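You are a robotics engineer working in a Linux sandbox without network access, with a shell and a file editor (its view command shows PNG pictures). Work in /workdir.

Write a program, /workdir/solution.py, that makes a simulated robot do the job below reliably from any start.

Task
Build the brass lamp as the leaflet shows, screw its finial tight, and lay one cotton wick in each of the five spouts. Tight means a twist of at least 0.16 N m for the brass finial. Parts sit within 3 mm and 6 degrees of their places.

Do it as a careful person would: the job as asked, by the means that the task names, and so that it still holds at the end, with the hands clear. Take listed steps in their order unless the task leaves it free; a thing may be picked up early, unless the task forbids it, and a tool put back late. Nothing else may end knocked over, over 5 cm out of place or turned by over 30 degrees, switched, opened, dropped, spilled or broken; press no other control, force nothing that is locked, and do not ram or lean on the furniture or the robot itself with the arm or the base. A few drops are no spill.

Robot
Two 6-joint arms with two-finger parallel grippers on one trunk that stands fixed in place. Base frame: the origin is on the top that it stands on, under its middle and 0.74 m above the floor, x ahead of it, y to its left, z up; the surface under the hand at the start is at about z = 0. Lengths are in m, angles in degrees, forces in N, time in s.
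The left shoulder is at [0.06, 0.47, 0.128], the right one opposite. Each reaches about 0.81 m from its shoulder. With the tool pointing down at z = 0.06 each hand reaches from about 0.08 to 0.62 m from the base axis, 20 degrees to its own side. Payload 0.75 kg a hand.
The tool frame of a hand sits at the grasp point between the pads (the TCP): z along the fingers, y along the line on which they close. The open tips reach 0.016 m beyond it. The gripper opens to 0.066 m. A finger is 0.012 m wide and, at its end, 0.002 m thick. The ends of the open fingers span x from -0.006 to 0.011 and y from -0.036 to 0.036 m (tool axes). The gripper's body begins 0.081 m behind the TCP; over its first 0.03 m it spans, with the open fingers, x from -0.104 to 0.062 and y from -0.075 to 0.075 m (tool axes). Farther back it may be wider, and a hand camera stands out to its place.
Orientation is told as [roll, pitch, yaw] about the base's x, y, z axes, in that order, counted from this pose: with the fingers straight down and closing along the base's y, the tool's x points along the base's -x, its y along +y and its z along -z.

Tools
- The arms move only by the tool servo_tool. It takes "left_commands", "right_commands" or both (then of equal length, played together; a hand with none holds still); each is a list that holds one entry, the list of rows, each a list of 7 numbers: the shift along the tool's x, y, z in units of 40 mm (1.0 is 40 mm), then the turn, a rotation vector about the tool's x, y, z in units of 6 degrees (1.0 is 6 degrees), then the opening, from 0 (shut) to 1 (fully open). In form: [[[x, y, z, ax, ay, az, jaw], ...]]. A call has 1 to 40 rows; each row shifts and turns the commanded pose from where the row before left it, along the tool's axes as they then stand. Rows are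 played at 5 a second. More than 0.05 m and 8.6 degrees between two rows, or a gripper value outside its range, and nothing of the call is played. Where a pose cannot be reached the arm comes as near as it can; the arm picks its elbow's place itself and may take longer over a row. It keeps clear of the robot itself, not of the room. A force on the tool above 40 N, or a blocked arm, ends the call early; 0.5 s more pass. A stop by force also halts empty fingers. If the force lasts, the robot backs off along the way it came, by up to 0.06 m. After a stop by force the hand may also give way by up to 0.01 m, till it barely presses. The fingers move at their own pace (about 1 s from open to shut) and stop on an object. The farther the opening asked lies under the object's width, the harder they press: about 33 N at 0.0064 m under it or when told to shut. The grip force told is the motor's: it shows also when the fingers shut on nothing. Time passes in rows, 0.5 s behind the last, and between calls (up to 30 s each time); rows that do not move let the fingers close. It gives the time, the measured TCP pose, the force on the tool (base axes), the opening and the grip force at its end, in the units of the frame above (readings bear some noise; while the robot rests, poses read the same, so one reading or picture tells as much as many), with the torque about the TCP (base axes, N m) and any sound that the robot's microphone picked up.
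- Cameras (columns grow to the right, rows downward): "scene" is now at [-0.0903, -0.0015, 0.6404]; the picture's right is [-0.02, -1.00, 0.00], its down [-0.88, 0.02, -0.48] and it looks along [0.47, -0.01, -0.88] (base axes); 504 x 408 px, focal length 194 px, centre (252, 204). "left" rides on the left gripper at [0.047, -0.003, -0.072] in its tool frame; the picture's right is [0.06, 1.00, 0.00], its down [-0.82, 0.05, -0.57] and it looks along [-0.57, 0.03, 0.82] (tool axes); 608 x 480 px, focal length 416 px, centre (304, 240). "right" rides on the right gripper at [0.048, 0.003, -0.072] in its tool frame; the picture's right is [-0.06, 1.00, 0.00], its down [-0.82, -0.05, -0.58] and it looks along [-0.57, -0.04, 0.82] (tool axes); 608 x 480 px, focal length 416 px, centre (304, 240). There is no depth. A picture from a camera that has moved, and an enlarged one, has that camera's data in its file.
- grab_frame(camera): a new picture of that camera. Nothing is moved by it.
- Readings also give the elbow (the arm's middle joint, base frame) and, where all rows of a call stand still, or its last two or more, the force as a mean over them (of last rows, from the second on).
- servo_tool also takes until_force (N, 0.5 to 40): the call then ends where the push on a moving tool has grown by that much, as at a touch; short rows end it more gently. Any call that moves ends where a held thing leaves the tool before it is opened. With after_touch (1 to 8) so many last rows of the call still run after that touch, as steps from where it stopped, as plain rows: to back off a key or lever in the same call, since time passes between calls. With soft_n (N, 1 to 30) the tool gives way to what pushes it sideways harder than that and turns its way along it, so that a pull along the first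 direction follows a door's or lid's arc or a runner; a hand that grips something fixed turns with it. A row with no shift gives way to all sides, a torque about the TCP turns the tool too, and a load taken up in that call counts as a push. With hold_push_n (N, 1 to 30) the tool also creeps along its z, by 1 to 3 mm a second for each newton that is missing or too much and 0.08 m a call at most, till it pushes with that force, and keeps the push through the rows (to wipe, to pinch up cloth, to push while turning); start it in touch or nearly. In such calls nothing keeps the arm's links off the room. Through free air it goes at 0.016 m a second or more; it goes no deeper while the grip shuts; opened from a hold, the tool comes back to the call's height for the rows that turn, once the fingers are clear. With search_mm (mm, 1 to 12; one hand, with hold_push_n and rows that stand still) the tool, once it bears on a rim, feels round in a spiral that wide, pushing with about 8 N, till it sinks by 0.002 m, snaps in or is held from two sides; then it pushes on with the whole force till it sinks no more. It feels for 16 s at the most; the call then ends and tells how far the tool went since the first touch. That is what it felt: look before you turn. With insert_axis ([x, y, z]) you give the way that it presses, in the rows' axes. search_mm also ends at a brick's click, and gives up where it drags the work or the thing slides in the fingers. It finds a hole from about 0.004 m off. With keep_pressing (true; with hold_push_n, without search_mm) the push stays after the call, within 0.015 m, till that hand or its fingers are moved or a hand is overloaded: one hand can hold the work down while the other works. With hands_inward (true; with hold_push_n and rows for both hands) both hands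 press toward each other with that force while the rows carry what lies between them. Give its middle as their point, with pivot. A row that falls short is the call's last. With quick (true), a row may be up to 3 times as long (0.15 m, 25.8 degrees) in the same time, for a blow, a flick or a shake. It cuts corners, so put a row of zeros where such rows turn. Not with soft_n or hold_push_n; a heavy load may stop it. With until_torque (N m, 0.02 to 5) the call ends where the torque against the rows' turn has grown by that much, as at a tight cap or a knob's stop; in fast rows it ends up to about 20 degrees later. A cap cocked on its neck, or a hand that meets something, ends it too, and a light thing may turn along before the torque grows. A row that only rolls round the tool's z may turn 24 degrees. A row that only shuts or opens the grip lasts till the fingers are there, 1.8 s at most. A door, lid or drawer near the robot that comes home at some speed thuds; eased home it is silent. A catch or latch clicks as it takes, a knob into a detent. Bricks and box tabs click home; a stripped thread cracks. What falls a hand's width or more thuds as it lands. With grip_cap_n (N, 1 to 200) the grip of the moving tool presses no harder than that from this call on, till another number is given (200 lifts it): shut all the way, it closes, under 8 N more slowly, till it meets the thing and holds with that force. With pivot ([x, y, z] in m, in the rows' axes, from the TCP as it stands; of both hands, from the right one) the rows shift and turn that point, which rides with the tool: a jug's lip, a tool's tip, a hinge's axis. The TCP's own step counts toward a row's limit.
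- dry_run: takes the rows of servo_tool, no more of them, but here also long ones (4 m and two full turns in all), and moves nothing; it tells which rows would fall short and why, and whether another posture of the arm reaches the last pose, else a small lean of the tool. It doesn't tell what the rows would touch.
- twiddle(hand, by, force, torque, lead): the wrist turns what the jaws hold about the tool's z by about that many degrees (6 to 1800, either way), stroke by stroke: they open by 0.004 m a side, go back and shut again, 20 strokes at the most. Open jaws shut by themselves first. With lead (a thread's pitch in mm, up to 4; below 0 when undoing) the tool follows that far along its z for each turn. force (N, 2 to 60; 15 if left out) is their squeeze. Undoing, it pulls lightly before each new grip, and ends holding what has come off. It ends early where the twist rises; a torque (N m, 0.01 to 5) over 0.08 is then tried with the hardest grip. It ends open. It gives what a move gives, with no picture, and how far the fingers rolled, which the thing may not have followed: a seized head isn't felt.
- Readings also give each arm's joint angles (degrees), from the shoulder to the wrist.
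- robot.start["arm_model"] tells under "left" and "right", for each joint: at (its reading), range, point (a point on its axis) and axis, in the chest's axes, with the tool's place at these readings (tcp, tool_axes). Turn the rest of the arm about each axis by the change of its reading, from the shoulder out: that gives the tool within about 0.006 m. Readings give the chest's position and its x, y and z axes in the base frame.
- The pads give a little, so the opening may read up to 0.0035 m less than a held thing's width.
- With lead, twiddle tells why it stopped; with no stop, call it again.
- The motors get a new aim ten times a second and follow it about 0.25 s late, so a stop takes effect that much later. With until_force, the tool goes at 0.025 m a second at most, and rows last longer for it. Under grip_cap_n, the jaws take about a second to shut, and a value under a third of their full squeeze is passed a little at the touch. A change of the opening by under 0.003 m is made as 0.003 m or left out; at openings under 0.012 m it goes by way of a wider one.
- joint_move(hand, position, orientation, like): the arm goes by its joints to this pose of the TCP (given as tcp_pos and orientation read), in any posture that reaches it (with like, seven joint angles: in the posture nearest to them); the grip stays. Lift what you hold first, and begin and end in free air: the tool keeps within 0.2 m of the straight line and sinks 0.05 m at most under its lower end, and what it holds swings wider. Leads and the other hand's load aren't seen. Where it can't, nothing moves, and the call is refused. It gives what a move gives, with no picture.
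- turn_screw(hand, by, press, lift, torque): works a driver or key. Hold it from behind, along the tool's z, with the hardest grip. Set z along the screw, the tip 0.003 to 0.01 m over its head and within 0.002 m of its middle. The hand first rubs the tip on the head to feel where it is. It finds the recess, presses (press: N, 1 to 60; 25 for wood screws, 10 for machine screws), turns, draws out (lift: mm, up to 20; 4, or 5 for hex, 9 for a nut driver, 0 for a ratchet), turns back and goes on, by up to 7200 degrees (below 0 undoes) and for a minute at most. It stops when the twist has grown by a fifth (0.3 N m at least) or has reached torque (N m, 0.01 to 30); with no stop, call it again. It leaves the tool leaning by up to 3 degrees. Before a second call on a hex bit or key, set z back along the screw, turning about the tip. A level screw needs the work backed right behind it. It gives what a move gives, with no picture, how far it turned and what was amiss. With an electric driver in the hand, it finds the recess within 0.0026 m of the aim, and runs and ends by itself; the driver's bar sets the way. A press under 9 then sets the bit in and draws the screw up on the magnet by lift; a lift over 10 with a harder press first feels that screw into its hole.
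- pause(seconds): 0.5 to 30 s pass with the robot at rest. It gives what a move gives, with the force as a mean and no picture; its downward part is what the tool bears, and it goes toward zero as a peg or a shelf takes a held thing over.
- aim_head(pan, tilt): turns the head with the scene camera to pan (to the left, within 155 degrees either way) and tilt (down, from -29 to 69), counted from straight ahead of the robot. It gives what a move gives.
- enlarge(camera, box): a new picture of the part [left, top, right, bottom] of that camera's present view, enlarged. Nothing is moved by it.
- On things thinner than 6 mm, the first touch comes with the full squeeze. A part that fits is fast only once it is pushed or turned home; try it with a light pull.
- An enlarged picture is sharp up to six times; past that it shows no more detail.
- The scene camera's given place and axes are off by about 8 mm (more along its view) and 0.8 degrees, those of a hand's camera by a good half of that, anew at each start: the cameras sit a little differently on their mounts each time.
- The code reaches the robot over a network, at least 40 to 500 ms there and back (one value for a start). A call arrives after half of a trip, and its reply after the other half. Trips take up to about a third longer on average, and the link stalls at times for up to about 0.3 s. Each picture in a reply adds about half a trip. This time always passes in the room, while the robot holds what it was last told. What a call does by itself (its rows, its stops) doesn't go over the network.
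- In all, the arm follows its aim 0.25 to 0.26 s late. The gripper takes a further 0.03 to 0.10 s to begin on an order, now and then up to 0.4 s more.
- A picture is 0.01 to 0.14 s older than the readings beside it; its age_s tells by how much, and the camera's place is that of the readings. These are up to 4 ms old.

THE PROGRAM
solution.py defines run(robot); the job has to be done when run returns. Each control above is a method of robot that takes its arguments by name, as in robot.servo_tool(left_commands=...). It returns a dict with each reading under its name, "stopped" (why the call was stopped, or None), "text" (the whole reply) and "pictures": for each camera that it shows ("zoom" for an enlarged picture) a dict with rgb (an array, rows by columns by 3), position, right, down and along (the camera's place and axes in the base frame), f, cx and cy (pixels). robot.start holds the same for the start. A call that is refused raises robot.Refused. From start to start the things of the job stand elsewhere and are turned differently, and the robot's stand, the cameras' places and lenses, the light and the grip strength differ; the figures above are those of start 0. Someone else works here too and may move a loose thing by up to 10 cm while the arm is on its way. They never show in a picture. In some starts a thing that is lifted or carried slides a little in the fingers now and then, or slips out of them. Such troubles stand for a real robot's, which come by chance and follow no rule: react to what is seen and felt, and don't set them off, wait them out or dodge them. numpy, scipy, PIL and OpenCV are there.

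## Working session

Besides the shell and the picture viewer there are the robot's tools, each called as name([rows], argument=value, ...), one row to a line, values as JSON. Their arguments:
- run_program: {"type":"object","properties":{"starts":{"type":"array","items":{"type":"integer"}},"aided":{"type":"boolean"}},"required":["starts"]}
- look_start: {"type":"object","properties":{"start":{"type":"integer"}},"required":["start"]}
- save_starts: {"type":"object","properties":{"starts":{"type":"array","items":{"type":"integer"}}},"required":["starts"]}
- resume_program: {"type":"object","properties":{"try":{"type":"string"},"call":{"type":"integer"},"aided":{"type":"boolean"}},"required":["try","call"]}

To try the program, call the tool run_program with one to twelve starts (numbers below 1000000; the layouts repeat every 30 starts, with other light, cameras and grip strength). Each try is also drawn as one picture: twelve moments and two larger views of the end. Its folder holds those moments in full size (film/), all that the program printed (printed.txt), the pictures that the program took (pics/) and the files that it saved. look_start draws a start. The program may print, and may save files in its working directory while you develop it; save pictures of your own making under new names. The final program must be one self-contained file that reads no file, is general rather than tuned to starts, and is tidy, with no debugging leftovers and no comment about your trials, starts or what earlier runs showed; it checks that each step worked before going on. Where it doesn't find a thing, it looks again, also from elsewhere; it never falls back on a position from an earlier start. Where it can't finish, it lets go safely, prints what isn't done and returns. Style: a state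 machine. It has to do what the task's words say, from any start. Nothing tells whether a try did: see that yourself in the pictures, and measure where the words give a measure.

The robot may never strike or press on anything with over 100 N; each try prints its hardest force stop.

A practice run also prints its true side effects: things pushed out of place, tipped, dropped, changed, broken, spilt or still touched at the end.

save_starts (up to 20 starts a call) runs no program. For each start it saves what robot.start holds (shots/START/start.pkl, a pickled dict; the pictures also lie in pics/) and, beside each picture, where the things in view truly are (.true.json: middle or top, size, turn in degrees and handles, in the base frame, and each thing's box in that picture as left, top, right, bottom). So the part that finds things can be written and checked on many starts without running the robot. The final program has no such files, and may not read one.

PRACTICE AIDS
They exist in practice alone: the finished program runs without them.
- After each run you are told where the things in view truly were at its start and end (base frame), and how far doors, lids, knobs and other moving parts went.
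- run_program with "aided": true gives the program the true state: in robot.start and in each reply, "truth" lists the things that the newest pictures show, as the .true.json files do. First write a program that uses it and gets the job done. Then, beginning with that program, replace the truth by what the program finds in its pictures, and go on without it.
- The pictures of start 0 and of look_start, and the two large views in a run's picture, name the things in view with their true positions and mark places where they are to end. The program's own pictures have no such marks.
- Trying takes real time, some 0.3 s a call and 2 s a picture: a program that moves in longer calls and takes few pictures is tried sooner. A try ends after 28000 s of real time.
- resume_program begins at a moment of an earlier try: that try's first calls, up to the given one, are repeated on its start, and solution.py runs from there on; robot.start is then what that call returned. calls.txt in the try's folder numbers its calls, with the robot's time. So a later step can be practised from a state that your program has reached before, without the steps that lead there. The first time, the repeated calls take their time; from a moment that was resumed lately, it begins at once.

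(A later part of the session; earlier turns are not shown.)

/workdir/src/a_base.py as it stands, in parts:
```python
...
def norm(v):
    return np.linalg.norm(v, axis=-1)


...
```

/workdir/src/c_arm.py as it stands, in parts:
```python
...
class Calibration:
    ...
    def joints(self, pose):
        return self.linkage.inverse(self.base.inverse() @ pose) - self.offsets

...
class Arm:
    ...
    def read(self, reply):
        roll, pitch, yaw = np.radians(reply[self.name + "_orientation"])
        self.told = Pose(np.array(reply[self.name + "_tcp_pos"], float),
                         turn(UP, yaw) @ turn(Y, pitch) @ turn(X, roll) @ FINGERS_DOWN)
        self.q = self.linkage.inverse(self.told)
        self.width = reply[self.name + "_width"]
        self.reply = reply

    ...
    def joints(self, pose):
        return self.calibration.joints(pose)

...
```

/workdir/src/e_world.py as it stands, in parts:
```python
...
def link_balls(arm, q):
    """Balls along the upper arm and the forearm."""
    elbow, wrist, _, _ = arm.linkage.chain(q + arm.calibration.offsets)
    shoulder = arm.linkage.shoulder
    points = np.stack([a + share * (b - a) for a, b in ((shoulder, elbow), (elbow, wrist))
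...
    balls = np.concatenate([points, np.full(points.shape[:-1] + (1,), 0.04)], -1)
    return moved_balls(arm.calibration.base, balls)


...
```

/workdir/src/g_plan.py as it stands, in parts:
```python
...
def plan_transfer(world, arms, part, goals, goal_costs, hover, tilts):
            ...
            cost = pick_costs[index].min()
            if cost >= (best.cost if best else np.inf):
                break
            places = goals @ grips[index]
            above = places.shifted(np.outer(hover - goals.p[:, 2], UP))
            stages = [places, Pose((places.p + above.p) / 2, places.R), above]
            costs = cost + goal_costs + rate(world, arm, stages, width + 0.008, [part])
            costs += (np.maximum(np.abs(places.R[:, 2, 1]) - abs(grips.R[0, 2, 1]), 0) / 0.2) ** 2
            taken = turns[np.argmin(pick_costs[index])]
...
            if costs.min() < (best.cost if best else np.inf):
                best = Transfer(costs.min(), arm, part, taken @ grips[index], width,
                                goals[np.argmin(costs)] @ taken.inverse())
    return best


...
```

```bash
    if not np.isfinite(cost.min()):
        raise Setback(f"the {arm.name} hand finds no place to watch the rod from")
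    return arm.joints(poses[np.argmin(cost)])


def plan_route(world, arm, goal, others, room):
    """Waypoints that take the arm to the goal's joint angles, or None."""
    def gaps(q):
        balls = arm_balls(arm, q, max(arm.width, arm.jaw), arm.held)
        return np.minimum.reduce([world.things_gap(balls), world.ground_gap(balls),
                                  ball_gap(balls, others) - 0.01, own_gap(arm, q) + room])

    def clear(waypoints):
        path = arm.timed(waypoints, 0.015)
        tool = arm.calibration.tool(path)
        needed = np.minimum.reduce([np.full(len(path), room)] + [
            gap - 2 * MM + 0.12 * norm(tool.p - place) for gap, place in zip(end_gaps, ends.p)])
        return arm.linkage.allows(path, 0).all() and np.all(gaps(path) > needed)

    def eased(pose):
        inward = unit(flat(arm.linkage.shoulder - pose.p))
        shifts = [0.05 * UP, 0.12 * UP, 0.2 * UP + 0.04 * inward, 0.03 * UP - 0.08 * pose.axis,
                  0.06 * UP + 0.12 * inward]
        return [[]] + [[q] for q in arm.joints(pose.shifted(np.array(shifts))) if arm.linkage.allows(q)]

    ends = arm.calibration.tool(np.array([arm.q, goal]))
    end_gaps = gaps(np.array([arm.q, goal]))
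    halfway = (arm.q + goal) / 2
    middles = [[], [halfway - np.radians([0, 15, 10, 0, 0, 0])],
               [np.radians([np.degrees(halfway[0]), -25, 105, 0, 90, np.degrees(halfway[5])])]]
    routes = [a + middle + b + [goal] for a in eased(ends[0]) for b in eased(ends[1]) for middle in middles]
    routes.sort(key=lambda route: np.sum(norm(np.diff([arm.q] + route, axis=0) * [2, 2, 2, 1, 1, 0.5]) + 0.1))
    return next((route for route in routes if clear(route)), None)


E
cat > src/h_job.py <<'E'
# ---------------------------------------------------------------------------- the robot

class Rig:
    """The two arms and three cameras, and the moves and looks that the steps share."""

    def __init__(self, robot):
        self.robot = robot
        self.arms = {name: Arm(robot, name) for name in ("left", "right")}
        self.lenses = {name: Picture(data) for name, data in robot.start["pictures"].items()}
        self.head = self.world = None
        self.room = 0.035

    def other(self, arm):
        return self.arms["left" if arm.name == "right" else "right"]

    def look(self, camera, target=None, half=0.0):
        """A new picture; with a target, enlarged to show that far round it."""
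        arm = self.arms.get(camera)
        if target is None:
            picture = Picture(self.robot.grab_frame(camera=camera)["pictures"][camera])
        else:
            lens = self.lenses[camera]
            lens.pose = arm.calibration.camera(arm.q) if arm else self.head
            reach = lens.size * np.clip(half * lens.scale(target) / lens.size[1], 1 / 12, 0.5)
            middle = np.clip(lens.project(target), reach, lens.size - reach)
            box = np.rint([*(middle - reach), *(middle + reach)]).astype(int).tolist()
            picture = Picture(self.robot.enlarge(camera=camera, box=box)["pictures"]["zoom"])
        if arm:
            arm.q = arm.linkage.inverse(picture.told @ arm.calibration.told_mount.inverse())
            picture.pose = arm.calibration.camera(arm.q)
        elif self.head:
            picture.pose = self.head
        return picture

    def travel(self, arm, goal, speed=0.04):
        """Takes the arm to these joint angles, moving the other one away if it is in the way."""
        if not arm.tracked:
            arm.jump(arm.q)
        if np.abs(goal - arm.q).max() < 0.5 * DEG:
            return
        other = self.other(arm)
        for room in (self.room, self.room / 2):
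            for make_way in (False, True):
                if make_way and not other.held and not arm.parking:
                    self.park(other)
                others = arm_balls(other, other.q, other.width, other.held)
                route = plan_route(self.world, arm, goal, others, room)
                if route:
                    arm.follow(arm.timed(route, speed), still=1)
                    arm.tracked = np.abs(arm.q - goal).max() < 3 * DEG
                    if not arm.tracked:
                        raise Setback(f"the {arm.name} arm didn't arrive")
                    return
        raise Setback(f"the {arm.name} arm finds no free way")

    def park(self, arm):
        """Puts the hand high up on its own side, out of the head camera's view of the board."""
        arm.parking = True
        try:
            self.travel(arm, np.radians([-10 * arm.side, -20, 100, 0, 80, 0]))
        finally:
            arm.parking = False

    def find_board(self):
        for tilt in (None, 60, 69, 50):
            if tilt:
                self.robot.aim_head(pan=0, tilt=tilt)
            self.head = None
            picture = self.look("scene")
            board = find_board(picture)
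            if board:
                board = self.world.board if self.world and self.world.foot else board
                fit = sight_board(picture, board, (0.01, 1 * DEG), (12, 6, 3, 2))
                log("board", board.p, fit.support)  # dev
                if fit.support > 0.4:
                    self.head = corrected_camera(picture, fit)
                    return board
        raise Setback("the work board isn't in sight")

    def calibrate(self, arm):
        """Finds where the hand and its camera truly are, from the fingers and the board's edges."""
        calibration, views = arm.calibration, []
        calibration.sightings, calibration.finger_sightings = [], []

        def sight(q, picture, sure):
            picture.pose = calibration.camera(q)
            fit = sight_board(picture, self.world.board, *(
                ((0.004, 1 * DEG), (15, 6, 3)) if sure else ((0.012, 3 * DEG), (60, 25, 8, 4, 3))))
            if fit.support * fit.count > 15:
                calibration.add_board(q, picture, fit)

        for goal in plan_calibration(self.world, arm):
            try:
                self.travel(arm, goal)
            except Setback as setback:
                log("calibration view skipped", setback)  # dev
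                continue
            picture = self.look(arm.name)
            picture.pose = calibration.mount
            eye = Pose(picture.pose.p, np.eye(3))
            fit = fit_outline(lambda picture, pose: finger_outline(picture, pose @ eye.inverse(), arm.width),
                              [picture], eye, spread(0.006, 0.8 * DEG), (40, 20, 8, 4, 3), trust=4)
            if fit.support > 0.4:
                calibration.add_fingers(picture, fit)
                calibration.solve()
            views.append((arm.q, picture))
            sight(*views[-1], len(calibration.sightings) > 3)
            calibration.solve()
            log("cal", len(views), fit.support, np.degrees(calibration.offsets))  # dev
        for _ in range(2):
            calibration.sightings = []
            for view in views:
                sight(*view, True)
            misfits = calibration.solve()
        log("calibrated", arm.name, misfits, np.degrees(calibration.offsets), calibration.values[6:9] / MM, np.degrees(calibration.values[9:12]), calibration.values[12:15] / MM)  # dev
        if np.sum(misfits < 6) < 5 or not calibration.finger_sightings:
            raise Setback(f"the {arm.name} arm's views of the board don't agree")
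        arm.calibrated = True

    def hand_screen(self, *arms):
        """The hands as balls that may hide things from a camera, less the camera's own housing."""
        return np.vstack([moved_balls(arm.pose, hand_balls(arm.width)) for arm in arms])


# ---------------------------------------------------------------------------- the job

class Job(Rig):
    """The state machine. Each state does one step, checks it and returns the next state."""
    PATIENCE = 7

    def __init__(self, robot):
        super().__init__(robot)
        self.plan, self.setbacks = None, 0

    def run(self):
        state = self.orient
        while state:
            log("STATE", state.__name__)  # dev
            try:
                state = state()
            except (Setback, self.robot.Refused) as setback:
                print("Setback:", setback)
                self.setbacks += 1
                state = self.recover if self.setbacks < self.PATIENCE else None

    def orient(self):
        """Finds the board and takes the hands out of the head camera's view."""
        self.world = World(self.find_board())
        for arm in self.arms.values():
            inward = unit(flat(arm.linkage.shoulder - arm.pose.p))
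            arm.jump(arm.joints(arm.pose.shifted(0.025 * UP + 0.04 * inward)))
            self.park(arm)
        self.world = World(self.find_board())
        return self.survey

    def survey(self):
        """Finds the foot and all loose parts from the head."""
        world = self.world
        for arm in self.arms.values():
            self.park(arm)
        pictures = [self.look("scene", world.board.at([-0.03, y, BOARD_TOP]), 0.17) for y in (0, 0.18, -0.18)]
        wanted = [shape for shape in SEATS if all(part.shape is not shape for part in world.built)]
        large = recognise(pictures, [FOOT] + [DISH] * (DISH in wanted), world, world.built)
        world.foot = next((part for part in large if part.shape is FOOT), world.foot)
        if not world.foot:
            raise Setback("the lamp's foot isn't in sight")
        small = [shape for shape in wanted if shape is not DISH]
        world.loose = ([part for part in large if part.shape is DISH]
                       + recognise(pictures, small, world, large + world.built))
        for picture in pictures:
            for wick in find_wicks(picture, world):
                if all(norm(wick.middle - part.middle) > 0.008 for part in world.loose):
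                    world.loose.append(wick)
        wicks = world.on_board(np.array([part.middle for part in world.loose if part.shape is WICK]))
        if world.rails is None and len(wicks):
            middle = np.median(wicks, 0) * [1, 1, 0]
            world.rails = middle, np.array([0.02, 0.09, RAIL_TOP])
        for part in [world.foot] + world.loose:  # dev
            log("  ", part.shape.name, part.middle / MM, angle_between(part.pose.axis, UP) / DEG, part.score)  # dev
        return self.calibrate_arms

    def calibrate_arms(self):
        for arm in self.arms.values():
            if not arm.calibrated:
                self.calibrate(arm)
                self.park(arm)
        self.room = 0.02
        return self.choose

    def choose(self):
        """Plans the leaflet's next step."""
        world, arms = self.world, list(self.arms.values())
        shape = (STACK + [FINIAL])[len(world.built)]
        if shape is FINIAL:  # dev
            return None  # dev
        part = next((part for part in world.loose if part.shape is shape), None)
        if not part:
            raise Setback(f"the {shape.name} isn't in sight")
        for planner, placing in ((plan_threading, self.thread), (plan_standing, self.set_down),
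                                 (plan_laying, self.set_down)):
            self.plan, self.placing = planner(world, arms, part), placing
            if self.plan:
                log("plan", shape.name, planner.__name__, self.plan.arm.name, self.plan.cost, "tilt", angle_between(self.plan.grip.axis, -UP) / DEG, "goal z", self.plan.goal.p[2] - SEATS[shape], np.degrees(self.plan.arm.joints(part.pose @ self.plan.grip)), np.degrees(self.plan.arm.joints(self.plan.goal @ self.plan.grip)))  # dev
                return self.pick
        raise Setback(f"neither hand can take the {shape.name}")

    def pick(self):
        """Has a last look at the part from close by, grips it and lifts it."""
        plan, world = self.plan, self.world
        arm, part, shape = plan.arm, plan.part, plan.part.shape
        arm.jaw = FULL_OPENING
        self.travel(arm, arm.joints(backed_off(part.pose @ plan.grip)))
        picture = self.look(arm.name, part.middle, max(shape.radius, shape.height / 2) + 0.015)
        seen = fit_resting(shape, picture, part.pose, world, 5 * MM)
        log("close look", seen.score, seen.pose.minus(part.pose)[:3] / MM, seen.pose.minus(part.pose)[3:] / DEG)  # dev
        if seen.score < 0.5:
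            raise Setback(f"the {shape.name} is no longer where it was")
        part.pose = seen.pose
        grasp = part.pose @ plan.grip
        arm.jaw = opening_for(plan.width)
        arm.glide(backed_off(grasp, 0.012), still=1)
        arm.settle(grasp, 1 * MM)
        log("at grasp", (arm.pose.at(FINGERTIP) - grasp.at(FINGERTIP)) / MM)  # dev
        arm.set_jaw(0.0, grip_cap_n=200)
        log("closed", arm.width / MM, plan.width / MM, arm.reply[arm.name + "_grip_force"])  # dev
        world.loose.remove(part)
        arm.held = Part(shape, arm.pose.inverse() @ part.pose)
        self.check_grip(arm)
        arm.glide(arm.pose.shifted(0.04 * UP), 0.012)
        self.check_grip(arm)
        picture = self.look(arm.name, (arm.pose @ arm.held.pose).at(shape.middle), shape.radius + 0.015)
        fit = fit_part(shape, picture, arm.pose @ arm.held.pose, spread(2 * MM, 4 * DEG), 3 * MM,
                       self.hand_screen(arm))
        twist = fit.pose.minus(arm.pose @ arm.held.pose)  # dev
        log("in hand", fit.support, fit.count, twist[:3] @ arm.pose.R / MM, twist[3:] @ arm.pose.R / DEG, arm.width / MM)  # dev
        if fit.support > 0.4:
            arm.held.pose = arm.pose.inverse() @ fit.pose
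        return self.placing

    def check_grip(self, arm):
        if not 0.8 * self.plan.width - 2.5 * MM < arm.width < self.plan.width + 5 * MM:
            raise Setback(f"the {arm.held.shape.name} isn't in the fingers as it should be")

    def hovering(self, arm, gap):
        """The tool's pose that has the held part upright, that far above the rod's tip."""
        now = arm.pose @ arm.held.pose
        return Pose(self.world.rod(ROD_TOP + gap), swing(now.axis, UP) @ now.R) @ arm.held.pose.inverse()

    def take_watch(self, arm, tools, unlike):
        """Moves the other hand to where it sees the held part and the rod's tip."""
        watcher, held = self.other(arm), arm.held
        balls = [arm_balls(arm, arm.joints(tool), FULL_OPENING, held) for tool in tools]
        points = (tools[0] @ held.pose).apply(held.shape.rings(12).reshape(-1, 3))
        goal = plan_watching(self.world, watcher, self.world.rod(ROD_TOP + 0.01), points, np.vstack(balls),
                             moved_balls(tools[0], hand_balls(arm.width)), unlike)
        watcher.jaw = FULL_OPENING
        self.travel(watcher, goal)

    def sight_held(self, arm, watcher):
        """One camera's view of the held part over the rod, or None.

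        Gives the direction across the view, the part's offset from the rod and its lean
        that way, and its fitted pose.
        """
        world, shape = self.world, arm.held.shape
        pose = arm.pose @ arm.held.pose
        lowest = max(ROD_TOP - 0.035, SEATS[shape] + 1 * MM)
        highest = pose.p[2] + shape.height
        picture = self.look(watcher.name, world.rod((lowest + highest) / 2),
                            max((highest - lowest) / 2, shape.radius * 0.9) + 0.008)
        pose, screen = arm.pose @ arm.held.pose, self.hand_screen(*{arm, watcher})
        fit = fit_part(shape, picture, pose, spread(2 * MM, 4 * DEG), 4 * MM, screen)
        eye = fit.pose.inverse().at(picture.pose.p)
        covered = shape.radius * max(eye[2] - ROD_TOP + fit.pose.p[2], 0) / norm(eye[:2])
        aside, offset, strength = rod_offset(
            picture, world.rod(0), (lowest, min(ROD_TOP - 2 * MM, fit.pose.p[2] - covered - MM)), 4 * MM, screen)
        miss = (fit.pose.p - world.rod(0)) @ aside - offset
        log("  sight", watcher.name, "sup %.2f n %d" % (fit.support, fit.count), "rod %.2f %.3f" % (offset / MM, strength), "miss %.2f lean %.1f" % (miss / MM, fit.pose.axis @ aside / DEG), "moved", (fit.pose.p - pose.p) / MM, aside)  # dev
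        keep(picture=picture, shape=shape.name, pose=pose, fit=fit.pose, rod=world.rod(0), screen=screen, kind="sight")  # dev
        if fit.support < 0.3 or fit.count < 20 or strength < 0.02:
            return None
        return aside[:2], miss, fit.pose.axis @ aside, fit.pose

    def measure_held(self, arm, tools):
        """Finds the held part's true offset from the rod from two crossing views."""
        watcher = self.other(arm)
        views = [view for view in [self.sight_held(arm, watcher)] if view]
        if arm.held.shape is not DISH:
            views += [view for view in [self.sight_held(arm, arm)] if view]
        for _ in range(3):
            if len(views) > 1 and np.linalg.svd([view[0] for view in views])[1][1] > 0.5:
                break
            self.take_watch(arm, [arm.pose] + tools, watcher.calibration.camera(watcher.q).axis)
            views += [view for view in [self.sight_held(arm, watcher)] if view]
        else:
            raise Setback(f"the {arm.held.shape.name} and the rod aren't seen well enough")
        asides, misses, leans, poses = zip(*views)
        miss, lean = np.linalg.lstsq(np.array(asides), np.transpose([misses, leans]), rcond=None)[0].T
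        axis = np.append(lean, math.sqrt(max(1 - lean @ lean, 0.1)))
        pose = Pose(self.world.rod(poses[0].p[2]) + np.append(miss, 0), swing(poses[0].axis, axis) @ poses[0].R)
        log("measured", miss / MM, lean / DEG, "gap", (pose.p[2] - ROD_TOP) / MM, "change", (pose.p - (arm.pose @ arm.held.pose).p) / MM)  # dev
        arm.held.pose = arm.pose.inverse() @ pose
        return norm(miss), norm(lean)

    def thread(self):
        """Brings the held part over the rod, aligns it by sight and lowers it to its seat."""
        plan, world, arm = self.plan, self.world, self.plan.arm
        shape = arm.held.shape
        low = plan.goal @ plan.grip
        high = low.shifted((ROD_TOP + 0.025 - plan.goal.p[2]) * UP)
        self.travel(arm, arm.joints(high), 0.03)
        self.check_grip(arm)
        self.take_watch(arm, [high, low, backed_off(low)], (high @ arm.calibration.mount).axis)
        for gap in (12, 6, 4, 4, 4):
            arm.settle(self.hovering(arm, gap * MM), (1.5 if gap > 6 else 0.5) * MM, arm.held.pose.p)
            miss, lean = self.measure_held(arm, [low, backed_off(low)])
            if gap <= 6 and miss < 0.8 * MM and lean < 2 * DEG:
                break
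        inside = self.hovering(arm, -8 * MM)
        arm.glide(inside, 0.002, still=2, learning=False)
        log("inside", (arm.pose.at(arm.held.pose.p) - inside.at(arm.held.pose.p)) / MM, arm.reply[arm.name + "_contact_force"])  # dev
        view = self.sight_held(arm, self.other(arm))
        if (arm.pose @ arm.held.pose).p[2] > ROD_TOP - 4 * MM:
            raise Setback(f"the {shape.name} didn't go over the rod")
        depth = ROD_TOP - plan.goal.p[2]
        for share in np.linspace(0, 1, 2 + int(depth / 0.04))[1:]:
            goal = inside.shifted((8 * MM - share * (depth - 6 * MM)) * UP)
            arm.glide(goal, 0.007)
            log("  down", (arm.pose.at(arm.held.pose.p) - goal.at(arm.held.pose.p)) / MM, arm.reply[arm.name + "_contact_force"])  # dev
        arm.glide(inside.shifted((8 * MM - depth) * UP), 0.004, still=1)
        log("  release at", ((arm.pose @ arm.held.pose).p - world.rod(SEATS[shape])) / MM)  # dev
        yaw_axes = (arm.pose @ arm.held.pose).R
        self.let_go(arm)
        part = Part(shape, Pose(world.rod(SEATS[shape]), swing(yaw_axes[:, 2], UP) @ yaw_axes))
        world.built.append(part)
        picture = self.look(arm.name, part.middle, shape.radius + 0.02)
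        fit = fit_part(shape, picture, part.pose, spread(np.array([1, 1, 3]) * MM, 1 * DEG), 4 * MM, self.hand_screen(arm))
        log("seated", fit.support, (fit.pose.p - part.pose.p) / MM)  # dev
        self.setbacks = 0
        return self.choose

    def let_go(self, arm):
        arm.set_jaw(opening_for(self.plan.width), 2)
        arm.held = None
        arm.glide(backed_off(arm.pose), 0.015)

    def set_down(self):
        plan, world, arm = self.plan, self.world, self.plan.arm
        shape = arm.held.shape
        goal = plan.goal @ plan.grip @ (plan.grip.inverse() @ arm.held.pose.inverse())
        goal = (plan.goal @ plan.grip) @ arm.held.pose
        goal = Pose(plan.goal.p, swing(goal.axis, plan.goal.axis) @ goal.R)
        tool = goal @ arm.held.pose.inverse()
        self.travel(arm, arm.joints(tool.shifted(0.045 * UP)), 0.03)
        self.check_grip(arm)
        arm.glide(tool.shifted(0.008 * UP), still=1)
        arm.glide(tool.shifted(-1 * MM * UP), 0.003, still=1, learning=False)
        self.let_go(arm)
        world.loose.append(Part(shape, goal))
        return self.choose

    def recover(self):
        return None


def run(robot):
    Job(robot).run()
E
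python - <<'E'
s=open('/workdir/src/c_arm.py').read()
s=s.replace("        self.read(start)\n","        self.calibrated = self.parking = False\n        self.read(start)\n")
s=s.replace('''        self.command = commands[-1]
        if learning:''','''        self.command = commands[-1]
        keep(kind="move", arm=self.name, before=before, path=path, q=self.q, command=self.command, learnt=self.learnt.copy(), held=self.held and self.held.shape.name, still=still, learning=learning, force=self.reply[self.name + "_contact_force"])  # dev
        if learning:''')
open('/workdir/src/c_arm.py','w').write(s)
E
cat > dev/hooks.py <<'E'


import pickle, time, traceback
KEPT, CLOCK = [], [None]
np.set_printoptions(precision=2, suppress=True, linewidth=220)
def log(*args):
    print("[%3d %5.0f]" % (CLOCK[0].calls, CLOCK[0].time) if CLOCK[0] else "", *[("%.2f" % a if isinstance(a, float) else a) for a in args])
def _plain(v):
    if isinstance(v, Pose): return ("Pose", v.p, v.R)
    if isinstance(v, Picture): return ("Picture", v.call, v.pose.p, v.pose.R)
    return v
def keep(**entry):
    KEPT.append({k: _plain(v) for k, v in entry.items()} | {"call": CLOCK[0].calls if CLOCK[0] else 0})
_init = Picture.__init__
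def _picture(self, data):
    _init(self, data); self.call = CLOCK[0].calls if CLOCK[0] else 0
Picture.__init__ = _picture
class Recorder:
    def __init__(self, robot):
        self.robot, self.start, self.Refused, self.calls, self.time, self.record = robot, robot.start, robot.Refused, 0, 0, []
    def __getattr__(self, name):
        def call(**args):
            self.calls += 1
            try: reply = getattr(self.robot, name)(**args)
            except self.Refused as e:
                self.record.append((name, args, "refused: " + str(e))); raise
            self.time = reply.get("time", self.time)
            slim = dict(reply); slim["pictures"] = {c: {k: v for k, v in p.items() if k != "rgb"} for c, p in reply.get("pictures", {}).items()}
            self.record.append((name, args, slim))
            if "sound" in reply.get("text", "") or reply.get("stopped"): log("   TEXT", name, [l for l in reply["text"].split("\n") if "sound" in l or "stopped" in l])
            return reply
        return call
def run(robot):
    CLOCK[0] = rec = Recorder(robot)
    job = None
    try:
        job = main(rec)
    except Exception:
        traceback.print_exc(); print(traceback.format_exc())
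    finally:
        pickle.dump(dict(start=robot.start, record=rec.record, kept=KEPT, state=STATE_OF(JOB[0])), open("rec.pkl", "wb"))
JOB = [None]
def main(robot):
    JOB[0] = Job(robot); JOB[0].run()
def STATE_OF(job):
    w = job.world; P = lambda part: part and (part.shape.name, part.pose.p, part.pose.R)
    return dict(cal={n: a.calibration.values for n, a in job.arms.items()}, mount={n: (a.calibration.told_mount.p, a.calibration.told_mount.R) for n, a in job.arms.items()},
                head=job.head and (job.head.p, job.head.R), board=w and (w.board.p, w.board.R), rails=w and w.rails,
                foot=w and P(w.foot), loose=w and [P(p) for p in w.loose], built=w and [P(p) for p in w.built])
E
cat > dev/build.py <<'E'
import glob,sys
s=''.join(open(f).read() for f in sorted(glob.glob('/workdir/src/*.py')))
if 'final' in sys.argv:
    s=''.join(l for l in s.splitlines(True) if not l.rstrip().endswith('# dev'))
else:
    s+=open('/workdir/dev/hooks.py').read()
    for extra in sys.argv[1:]: s+='\n'+open(extra).read()
compile(s,'solution.py','exec'); open('/workdir/solution.py','w').write(s); print(len(s.splitlines()),'lines')
E
cat > dev/load.py <<'E'
import pickle,sys,glob,os,time,json
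_s=''.join(open(f).read() for f in sorted(glob.glob('/workdir/src/*.py')))+open('/workdir/dev/hooks.py').read()
open('/tmp/all_%d.py'%os.getuid(),'w').write(_s); exec(compile(_s,'/tmp/all_%d.py'%os.getuid(),'exec'))
class Rb:
    class Refused(Exception): pass
def start(n):
    rb=Rb(); rb.start=pickle.load(open(f'/workdir/shots/{n}/start.pkl','rb')); return rb
def truth(n):
    return json.load(open(glob.glob(f'/workdir/shots/{n}/pics/*scene*.true.json')[0]))
SHAPES={s.name:s for s in STACK+[FOOT,FINIAL,WICK]}
E
cat > dev/t14.py <<'E'
exec(open('/workdir/dev/load.py').read())
def true_world(n):
    T=truth(n)['things']; b=[t for t in T if 'board' in t['name']]; f=[t for t in T if 'foot' in t['name']][0]['centre']
    W=World(Pose.upright([*(b[0]['centre'][:2] if b else (f[0]-.025,f[1])),0.])); W.rails=(np.array([-0.085,-0.175,0]),np.array([0.02,0.09,0.02]))
    W.foot=Part(FOOT,Pose.upright([f[0],f[1],0.012]))
    for t in T:
        s=[s for s in SEATS if s.name in t['name']]
        if s:
            s=s[0]; tilt=t['tilt']*DEG; yaw=t['yaw']*DEG-math.pi/2
            if s is LARGE_COLLAR and tilt>0.1: yaw=math.pi
            R=turn(UP,yaw)@turn(Y,tilt); W.loose.append(Part(s,W.rested(s,Pose(np.array(t['centre'])-R@s.middle,R))))
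    for k in range(5): W.loose.append(Part(WICK,Pose.along(W.board.at([-0.085-0.026,-0.105-0.035*k,0.0232]),X)))
    return W
if __name__=='__main__':
  for n in map(int,sys.argv[1:]):
    W=true_world(n); rb=start(n); arms=[Arm(rb,h) for h in('left','right')]; print('start',n,W.foot.pose.p)
    t0=time.time(); print('  cal',[len(plan_calibration(W,a)) for a in arms],time.time()-t0)
    for s in STACK+[FINIAL]:
        part=[p for p in W.loose if p.shape is s]
        if part:
          part=part[0]; t0=time.time()
          for pl in (plan_threading,plan_standing,plan_laying)[s is FINIAL:]:
            P=pl(W,arms,part)
            if P: break
          if P: print('  %-13s %-14s %-5s cost %.1f tilt %3.0f slide %3.0f'%(s.name,pl.__name__,P.arm.name,P.cost,angle_between(P.grip.axis,-UP)/DEG,(P.goal.p[2]-SEATS[s])/MM),np.round(np.degrees(P.arm.joints(part.pose@P.grip))),np.round(np.degrees(P.arm.joints(P.goal@P.grip))),'%.1fs'%(time.time()-t0))
          else: print('  ',s.name,'NONE')
          W.loose.remove(part)
        W.built.append(Part(s,Pose.upright(W.rod(SEATS[s]))))
E
cd dev; python t14.py 0 1 2
```

```text
start 0 [ 0.23 -0.02  0.01]
  cal [0, 0] 0.27293968200683594
  bell piece    plan_threading left  cost 1.4 tilt  55 slide   1 [ -78.   17.  123.   52.   75. -142.] [-56.  21. 107. -77.  43. 111.] 1.2s
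  large collar  plan_threading left  cost 1.6 tilt  50 slide   1 [-104.   18.  125.   65.   58. -134.] [ -88.   25.   96.   60.   55. -103.] 1.6s
  vase piece    plan_threading left  cost 0.3 tilt  35 slide   1 [ -69.   19.  104.   37.   70. -120.] [-69.  13.  98. -11.  35.  18.] 1.1s
  small collar  plan_threading left  cost 0.3 tilt  30 slide   1 [-57.   3. 135. -36.  56. 127.] [-72.  14.  92.   1.  44.  -2.] 1.4s
  stem bead     plan_threading left  cost 0.7 tilt  20 slide   1 [-47.  -2. 136. -22.  56. 129.] [-71.  19.  79.   1.  62.  -2.] 1.6s
  flared piece  plan_threading left  cost 0.1 tilt  20 slide   1 [-57.  20. 102. -18.  70. 129.] [-71.  19.  74.   1.  68.  -2.] 1.4s
  oil dish      plan_threading right cost 0.2 tilt  24 slide   1 [ 77.   8. 121. -25.  61.  22.] [  68.   -3.   99.    1.   61. -105.] 1.0s
  top sleeve    plan_threading right cost 0.8 tilt  15 slide   1 [  87.   15.  112.  -17.   46. -115.] [  75.   17.   70.  -12.   84. -125.] 2.1s
  finial        plan_laying    right cost 2.9 tilt 110 slide -194 [ 80.  18. 108.  24.  38. -31.] [85. 28. 91. -7. 43. 19.] 0.7s
start 1 [0.28 0.08 0.01]
  cal [0, 0] 0.25217318534851074
  bell piece    plan_threading left  cost 1.2 tilt  55 slide   1 [ -52.   20.  118.   44.   83. -146.] [ -84.   21.  108.   65.   64. -121.] 1.5s
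  large collar  plan_threading left  cost 0.7 tilt  55 slide   1 [-67.  16. 116. -30.  64. 130.] [ -83.   20.  108.   64.   65. -119.] 1.6s
  vase piece    plan_threading left  cost 0.5 tilt  35 slide   1 [ -66.   10.  119.   45.   53. -107.] [-55.   1. 113. -25.  36.  42.] 2.0s
  small collar  plan_threading left  cost 0.7 tilt  30 slide   1 [-46.  -1. 140. -21.  67. 152.] [-61.   1. 109.   1.  40.  -2.] 1.4s
  stem bead     plan_threading left  cost 0.7 tilt  10 slide   1 [-48.  -6. 140.  -0.  57.  -1.] [ -57.   13.   86.   -8.   75. -125.] 2.0s
  flared piece  plan_threading left  cost 0.1 tilt   0 slide   1 [-85.  22.  99.   0.  59. -74.] [-61.  18.  72.   0.  90. -81.] 1.5s
  oil dish      plan_threading right cost 0.2 tilt  24 slide   1 [ 74.  20. 103. -28.  56.  18.] [ 68.  19.  69.   3.  69. -86.] 0.9s
  top sleeve    plan_threading left  cost 0.7 tilt   5 slide   1 [-76.  22.  99.  -4.  56.  46.] [-61.  15.  72.   0.  88.  -1.] 3.1s
  finial        plan_standing  left  cost 1.6 tilt  50 slide -206 [-35.  18. 115. -30.  76. 144.] [-95.  22. 118.  46.  73.  37.] 0.5s
start 2 [0.38 0.03 0.01]
  cal [0, 0] 0.24528169631958008
  bell piece    plan_threading left  cost 1.4 tilt  50 slide   1 [ -49.   21.  112.   62.   60. -123.] [-69.  26.  95.  62.  48. -99.] 0.9s
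  large collar  plan_threading left  cost 1.5 tilt  50 slide   1 [ -84.   19.  122.   63.   59. -133.] [-40.  26.  93. -61.  50.  98.] 1.3s
  vase piece    plan_threading left  cost 0.4 tilt  35 slide   1 [-51.  22. 101.  43.  48. -88.] [-56.  17.  92.   5.  37.  -9.] 0.8s
  small collar  plan_threading left  cost 0.3 tilt  30 slide   1 [ -58.   12.  122.   32.   63. -130.] [-55.  18.  85.   4.  47.  -7.] 1.2s
  stem bead     plan_threading left  cost 0.8 tilt  25 slide   1 [-27.  20. 106. -30.  57. 105.] [-55.  21.  77.   3.  57.  -6.] 1.1s
  flared piece  plan_threading left  cost 0.3 tilt  30 slide   1 [-35.  21. 104. -37.  54.  98.] [-55.  17.  79.   3.  54.  -7.] 0.7s
  oil dish      plan_threading right cost 0.2 tilt  24 slide   1 [ 54.  11. 116. -26.  37. -19.] [ 58.  19.  69.   1.  69. -82.] 0.5s
  top sleeve    plan_threading left  cost 0.9 tilt  25 slide   1 [-56.  16. 113. -28.  35.  61.] [-55.  20.  67.   2.  68.  -6.] 1.0s
  finial        plan_standing  right cost 5.8 tilt  50 slide -206 [ 96.  33. 111. -73.  75. 152.] [ 22.  19. 123.  84.  41.  52.] 0.2s
```

```bash
cd /workdir; python - <<'E'
s=open('src/e_world.py').read()
s=s.replace("for share in (0.33, 0.5, 0.67, 0.83, 1)], -2)","for share in (0.17, 0.33, 0.5, 0.67, 0.83, 1)][2:], -2)")
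open('src/e_world.py','w').write(s)
s=open('src/g_plan.py').read()
s=s.replace('''            if costs.min() < (best.cost if best else np.inf):
                taken = turns[np.argmin(pick_costs[index])]
''','''            taken = turns[np.argmin(pick_costs[index])]
            costs += 0.25 * np.nan_to_num(norm(arm.joints(places) - arm.joints(part.pose @ taken @ grips[index])))
            if costs.min() < (best.cost if best else np.inf):
''')
open('src/g_plan.py','w').write(s)
E
cd dev; python t14.py 0 3 | cut -c1-170; python build.py
```

```text
start 0 [ 0.23 -0.02  0.01]
  cal [7, 7] 0.18491244316101074
  bell piece    plan_threading right cost 1.5 tilt  50 slide   1 [ 78.  60.  39. -32.  38.  43.] [ 89.  32.  85. -50.  79. 117.] 1.2s
  large collar  plan_threading left  cost 1.7 tilt  55 slide   1 [-106.   20.  125.   69.   62. -140.] [ -89.   26.   98.   67.   56. -110.] 2.4s
  vase piece    plan_threading left  cost 0.7 tilt  35 slide   1 [ -68.   22.   99.   33.   76. -125.] [-84.  26.  78.  36.  70. -85.] 1.2s
  small collar  plan_threading right cost 0.5 tilt  30 slide   1 [85. 54. 46.  3. 50. -7.] [ 69.   6. 102.   0.  42.  -1.] 2.0s
  stem bead     plan_threading left  cost 1.2 tilt  15 slide   1 [ -72.   -3.  136.   16.   56. -130.] [-76.  27.  65.  13.  80. -57.] 1.6s
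  flared piece  plan_threading right cost 0.3 tilt  20 slide   1 [77. 45. 58. -6. 58. 17.] [71. 10. 85. -4. 65. 12.] 2.2s
  oil dish      plan_threading left  cost 0.4 tilt  37 slide   1 [-79.  47.  59.   4.  37.  34.] [-78.   2.  97.   4.  44.  33.] 1.8s
  top sleeve    plan_threading right cost 1.1 tilt  15 slide   1 [  87.   15.  112.  -17.   46. -115.] [  75.   17.   70.  -12.   84. -125.] 2.0s
  finial        plan_laying    right cost 2.4 tilt 110 slide -194 [ 80.  18. 108.  24.  38. -31.] [85. 28. 91. -7. 43. 19.] 0.6s
start 3 [ 0.38 -0.03  0.01]
  cal [7, 7] 0.20122289657592773
  bell piece    plan_threading left  cost 1.1 tilt  55 slide   1 [ -55.   36.   88.   46.   90. -134.] [ -74.   41.   72.   61.   64. -101.] 0.9s
  large collar  plan_threading right cost 1.0 tilt  55 slide   1 [  66.   59.   39.   34.   81. -103.] [  36.   42.   67.   56.   82. -108.] 1.5s
  vase piece    plan_threading left  cost 0.5 tilt  35 slide   1 [-48.  24.  96.  35.  35. -60.] [-62.  27.  76.  17.  45. -30.] 0.8s
  small collar  plan_threading left  cost 0.8 tilt  30 slide   1 [-30.  10. 124. -32.  61. 130.] [-53.  30.  67. -16.  57.  33.] 1.3s
  stem bead     plan_threading right cost 0.9 tilt  35 slide   1 [72. 53. 49. -5. 43.  8.] [55. 15. 89. -5. 41.  8.] 1.7s
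  flared piece  plan_threading right cost 0.2 tilt  20 slide   1 [60. 50. 48. -0. 62.  0.] [55. 24. 65. -2. 71.  5.] 1.3s
  oil dish      plan_threading right cost 0.5 tilt  24 slide   1 [ 55.  17. 108. -28.  57.   1.] [ 66.  18.  71. -20.  78. -44.] 1.9s
  top sleeve    plan_threading right cost 0.9 tilt  25 slide   1 [69. 36. 78. -8. 42. 18.] [57. 21. 66. -8. 69. 18.] 2.1s
  finial        plan_standing  left  cost 1.9 tilt  60 slide -206 [-82.  45.  65.   1.  99.   1.] [ -87.   50.   69.   56.   89. -124.] 0.6s
1844 lines
```

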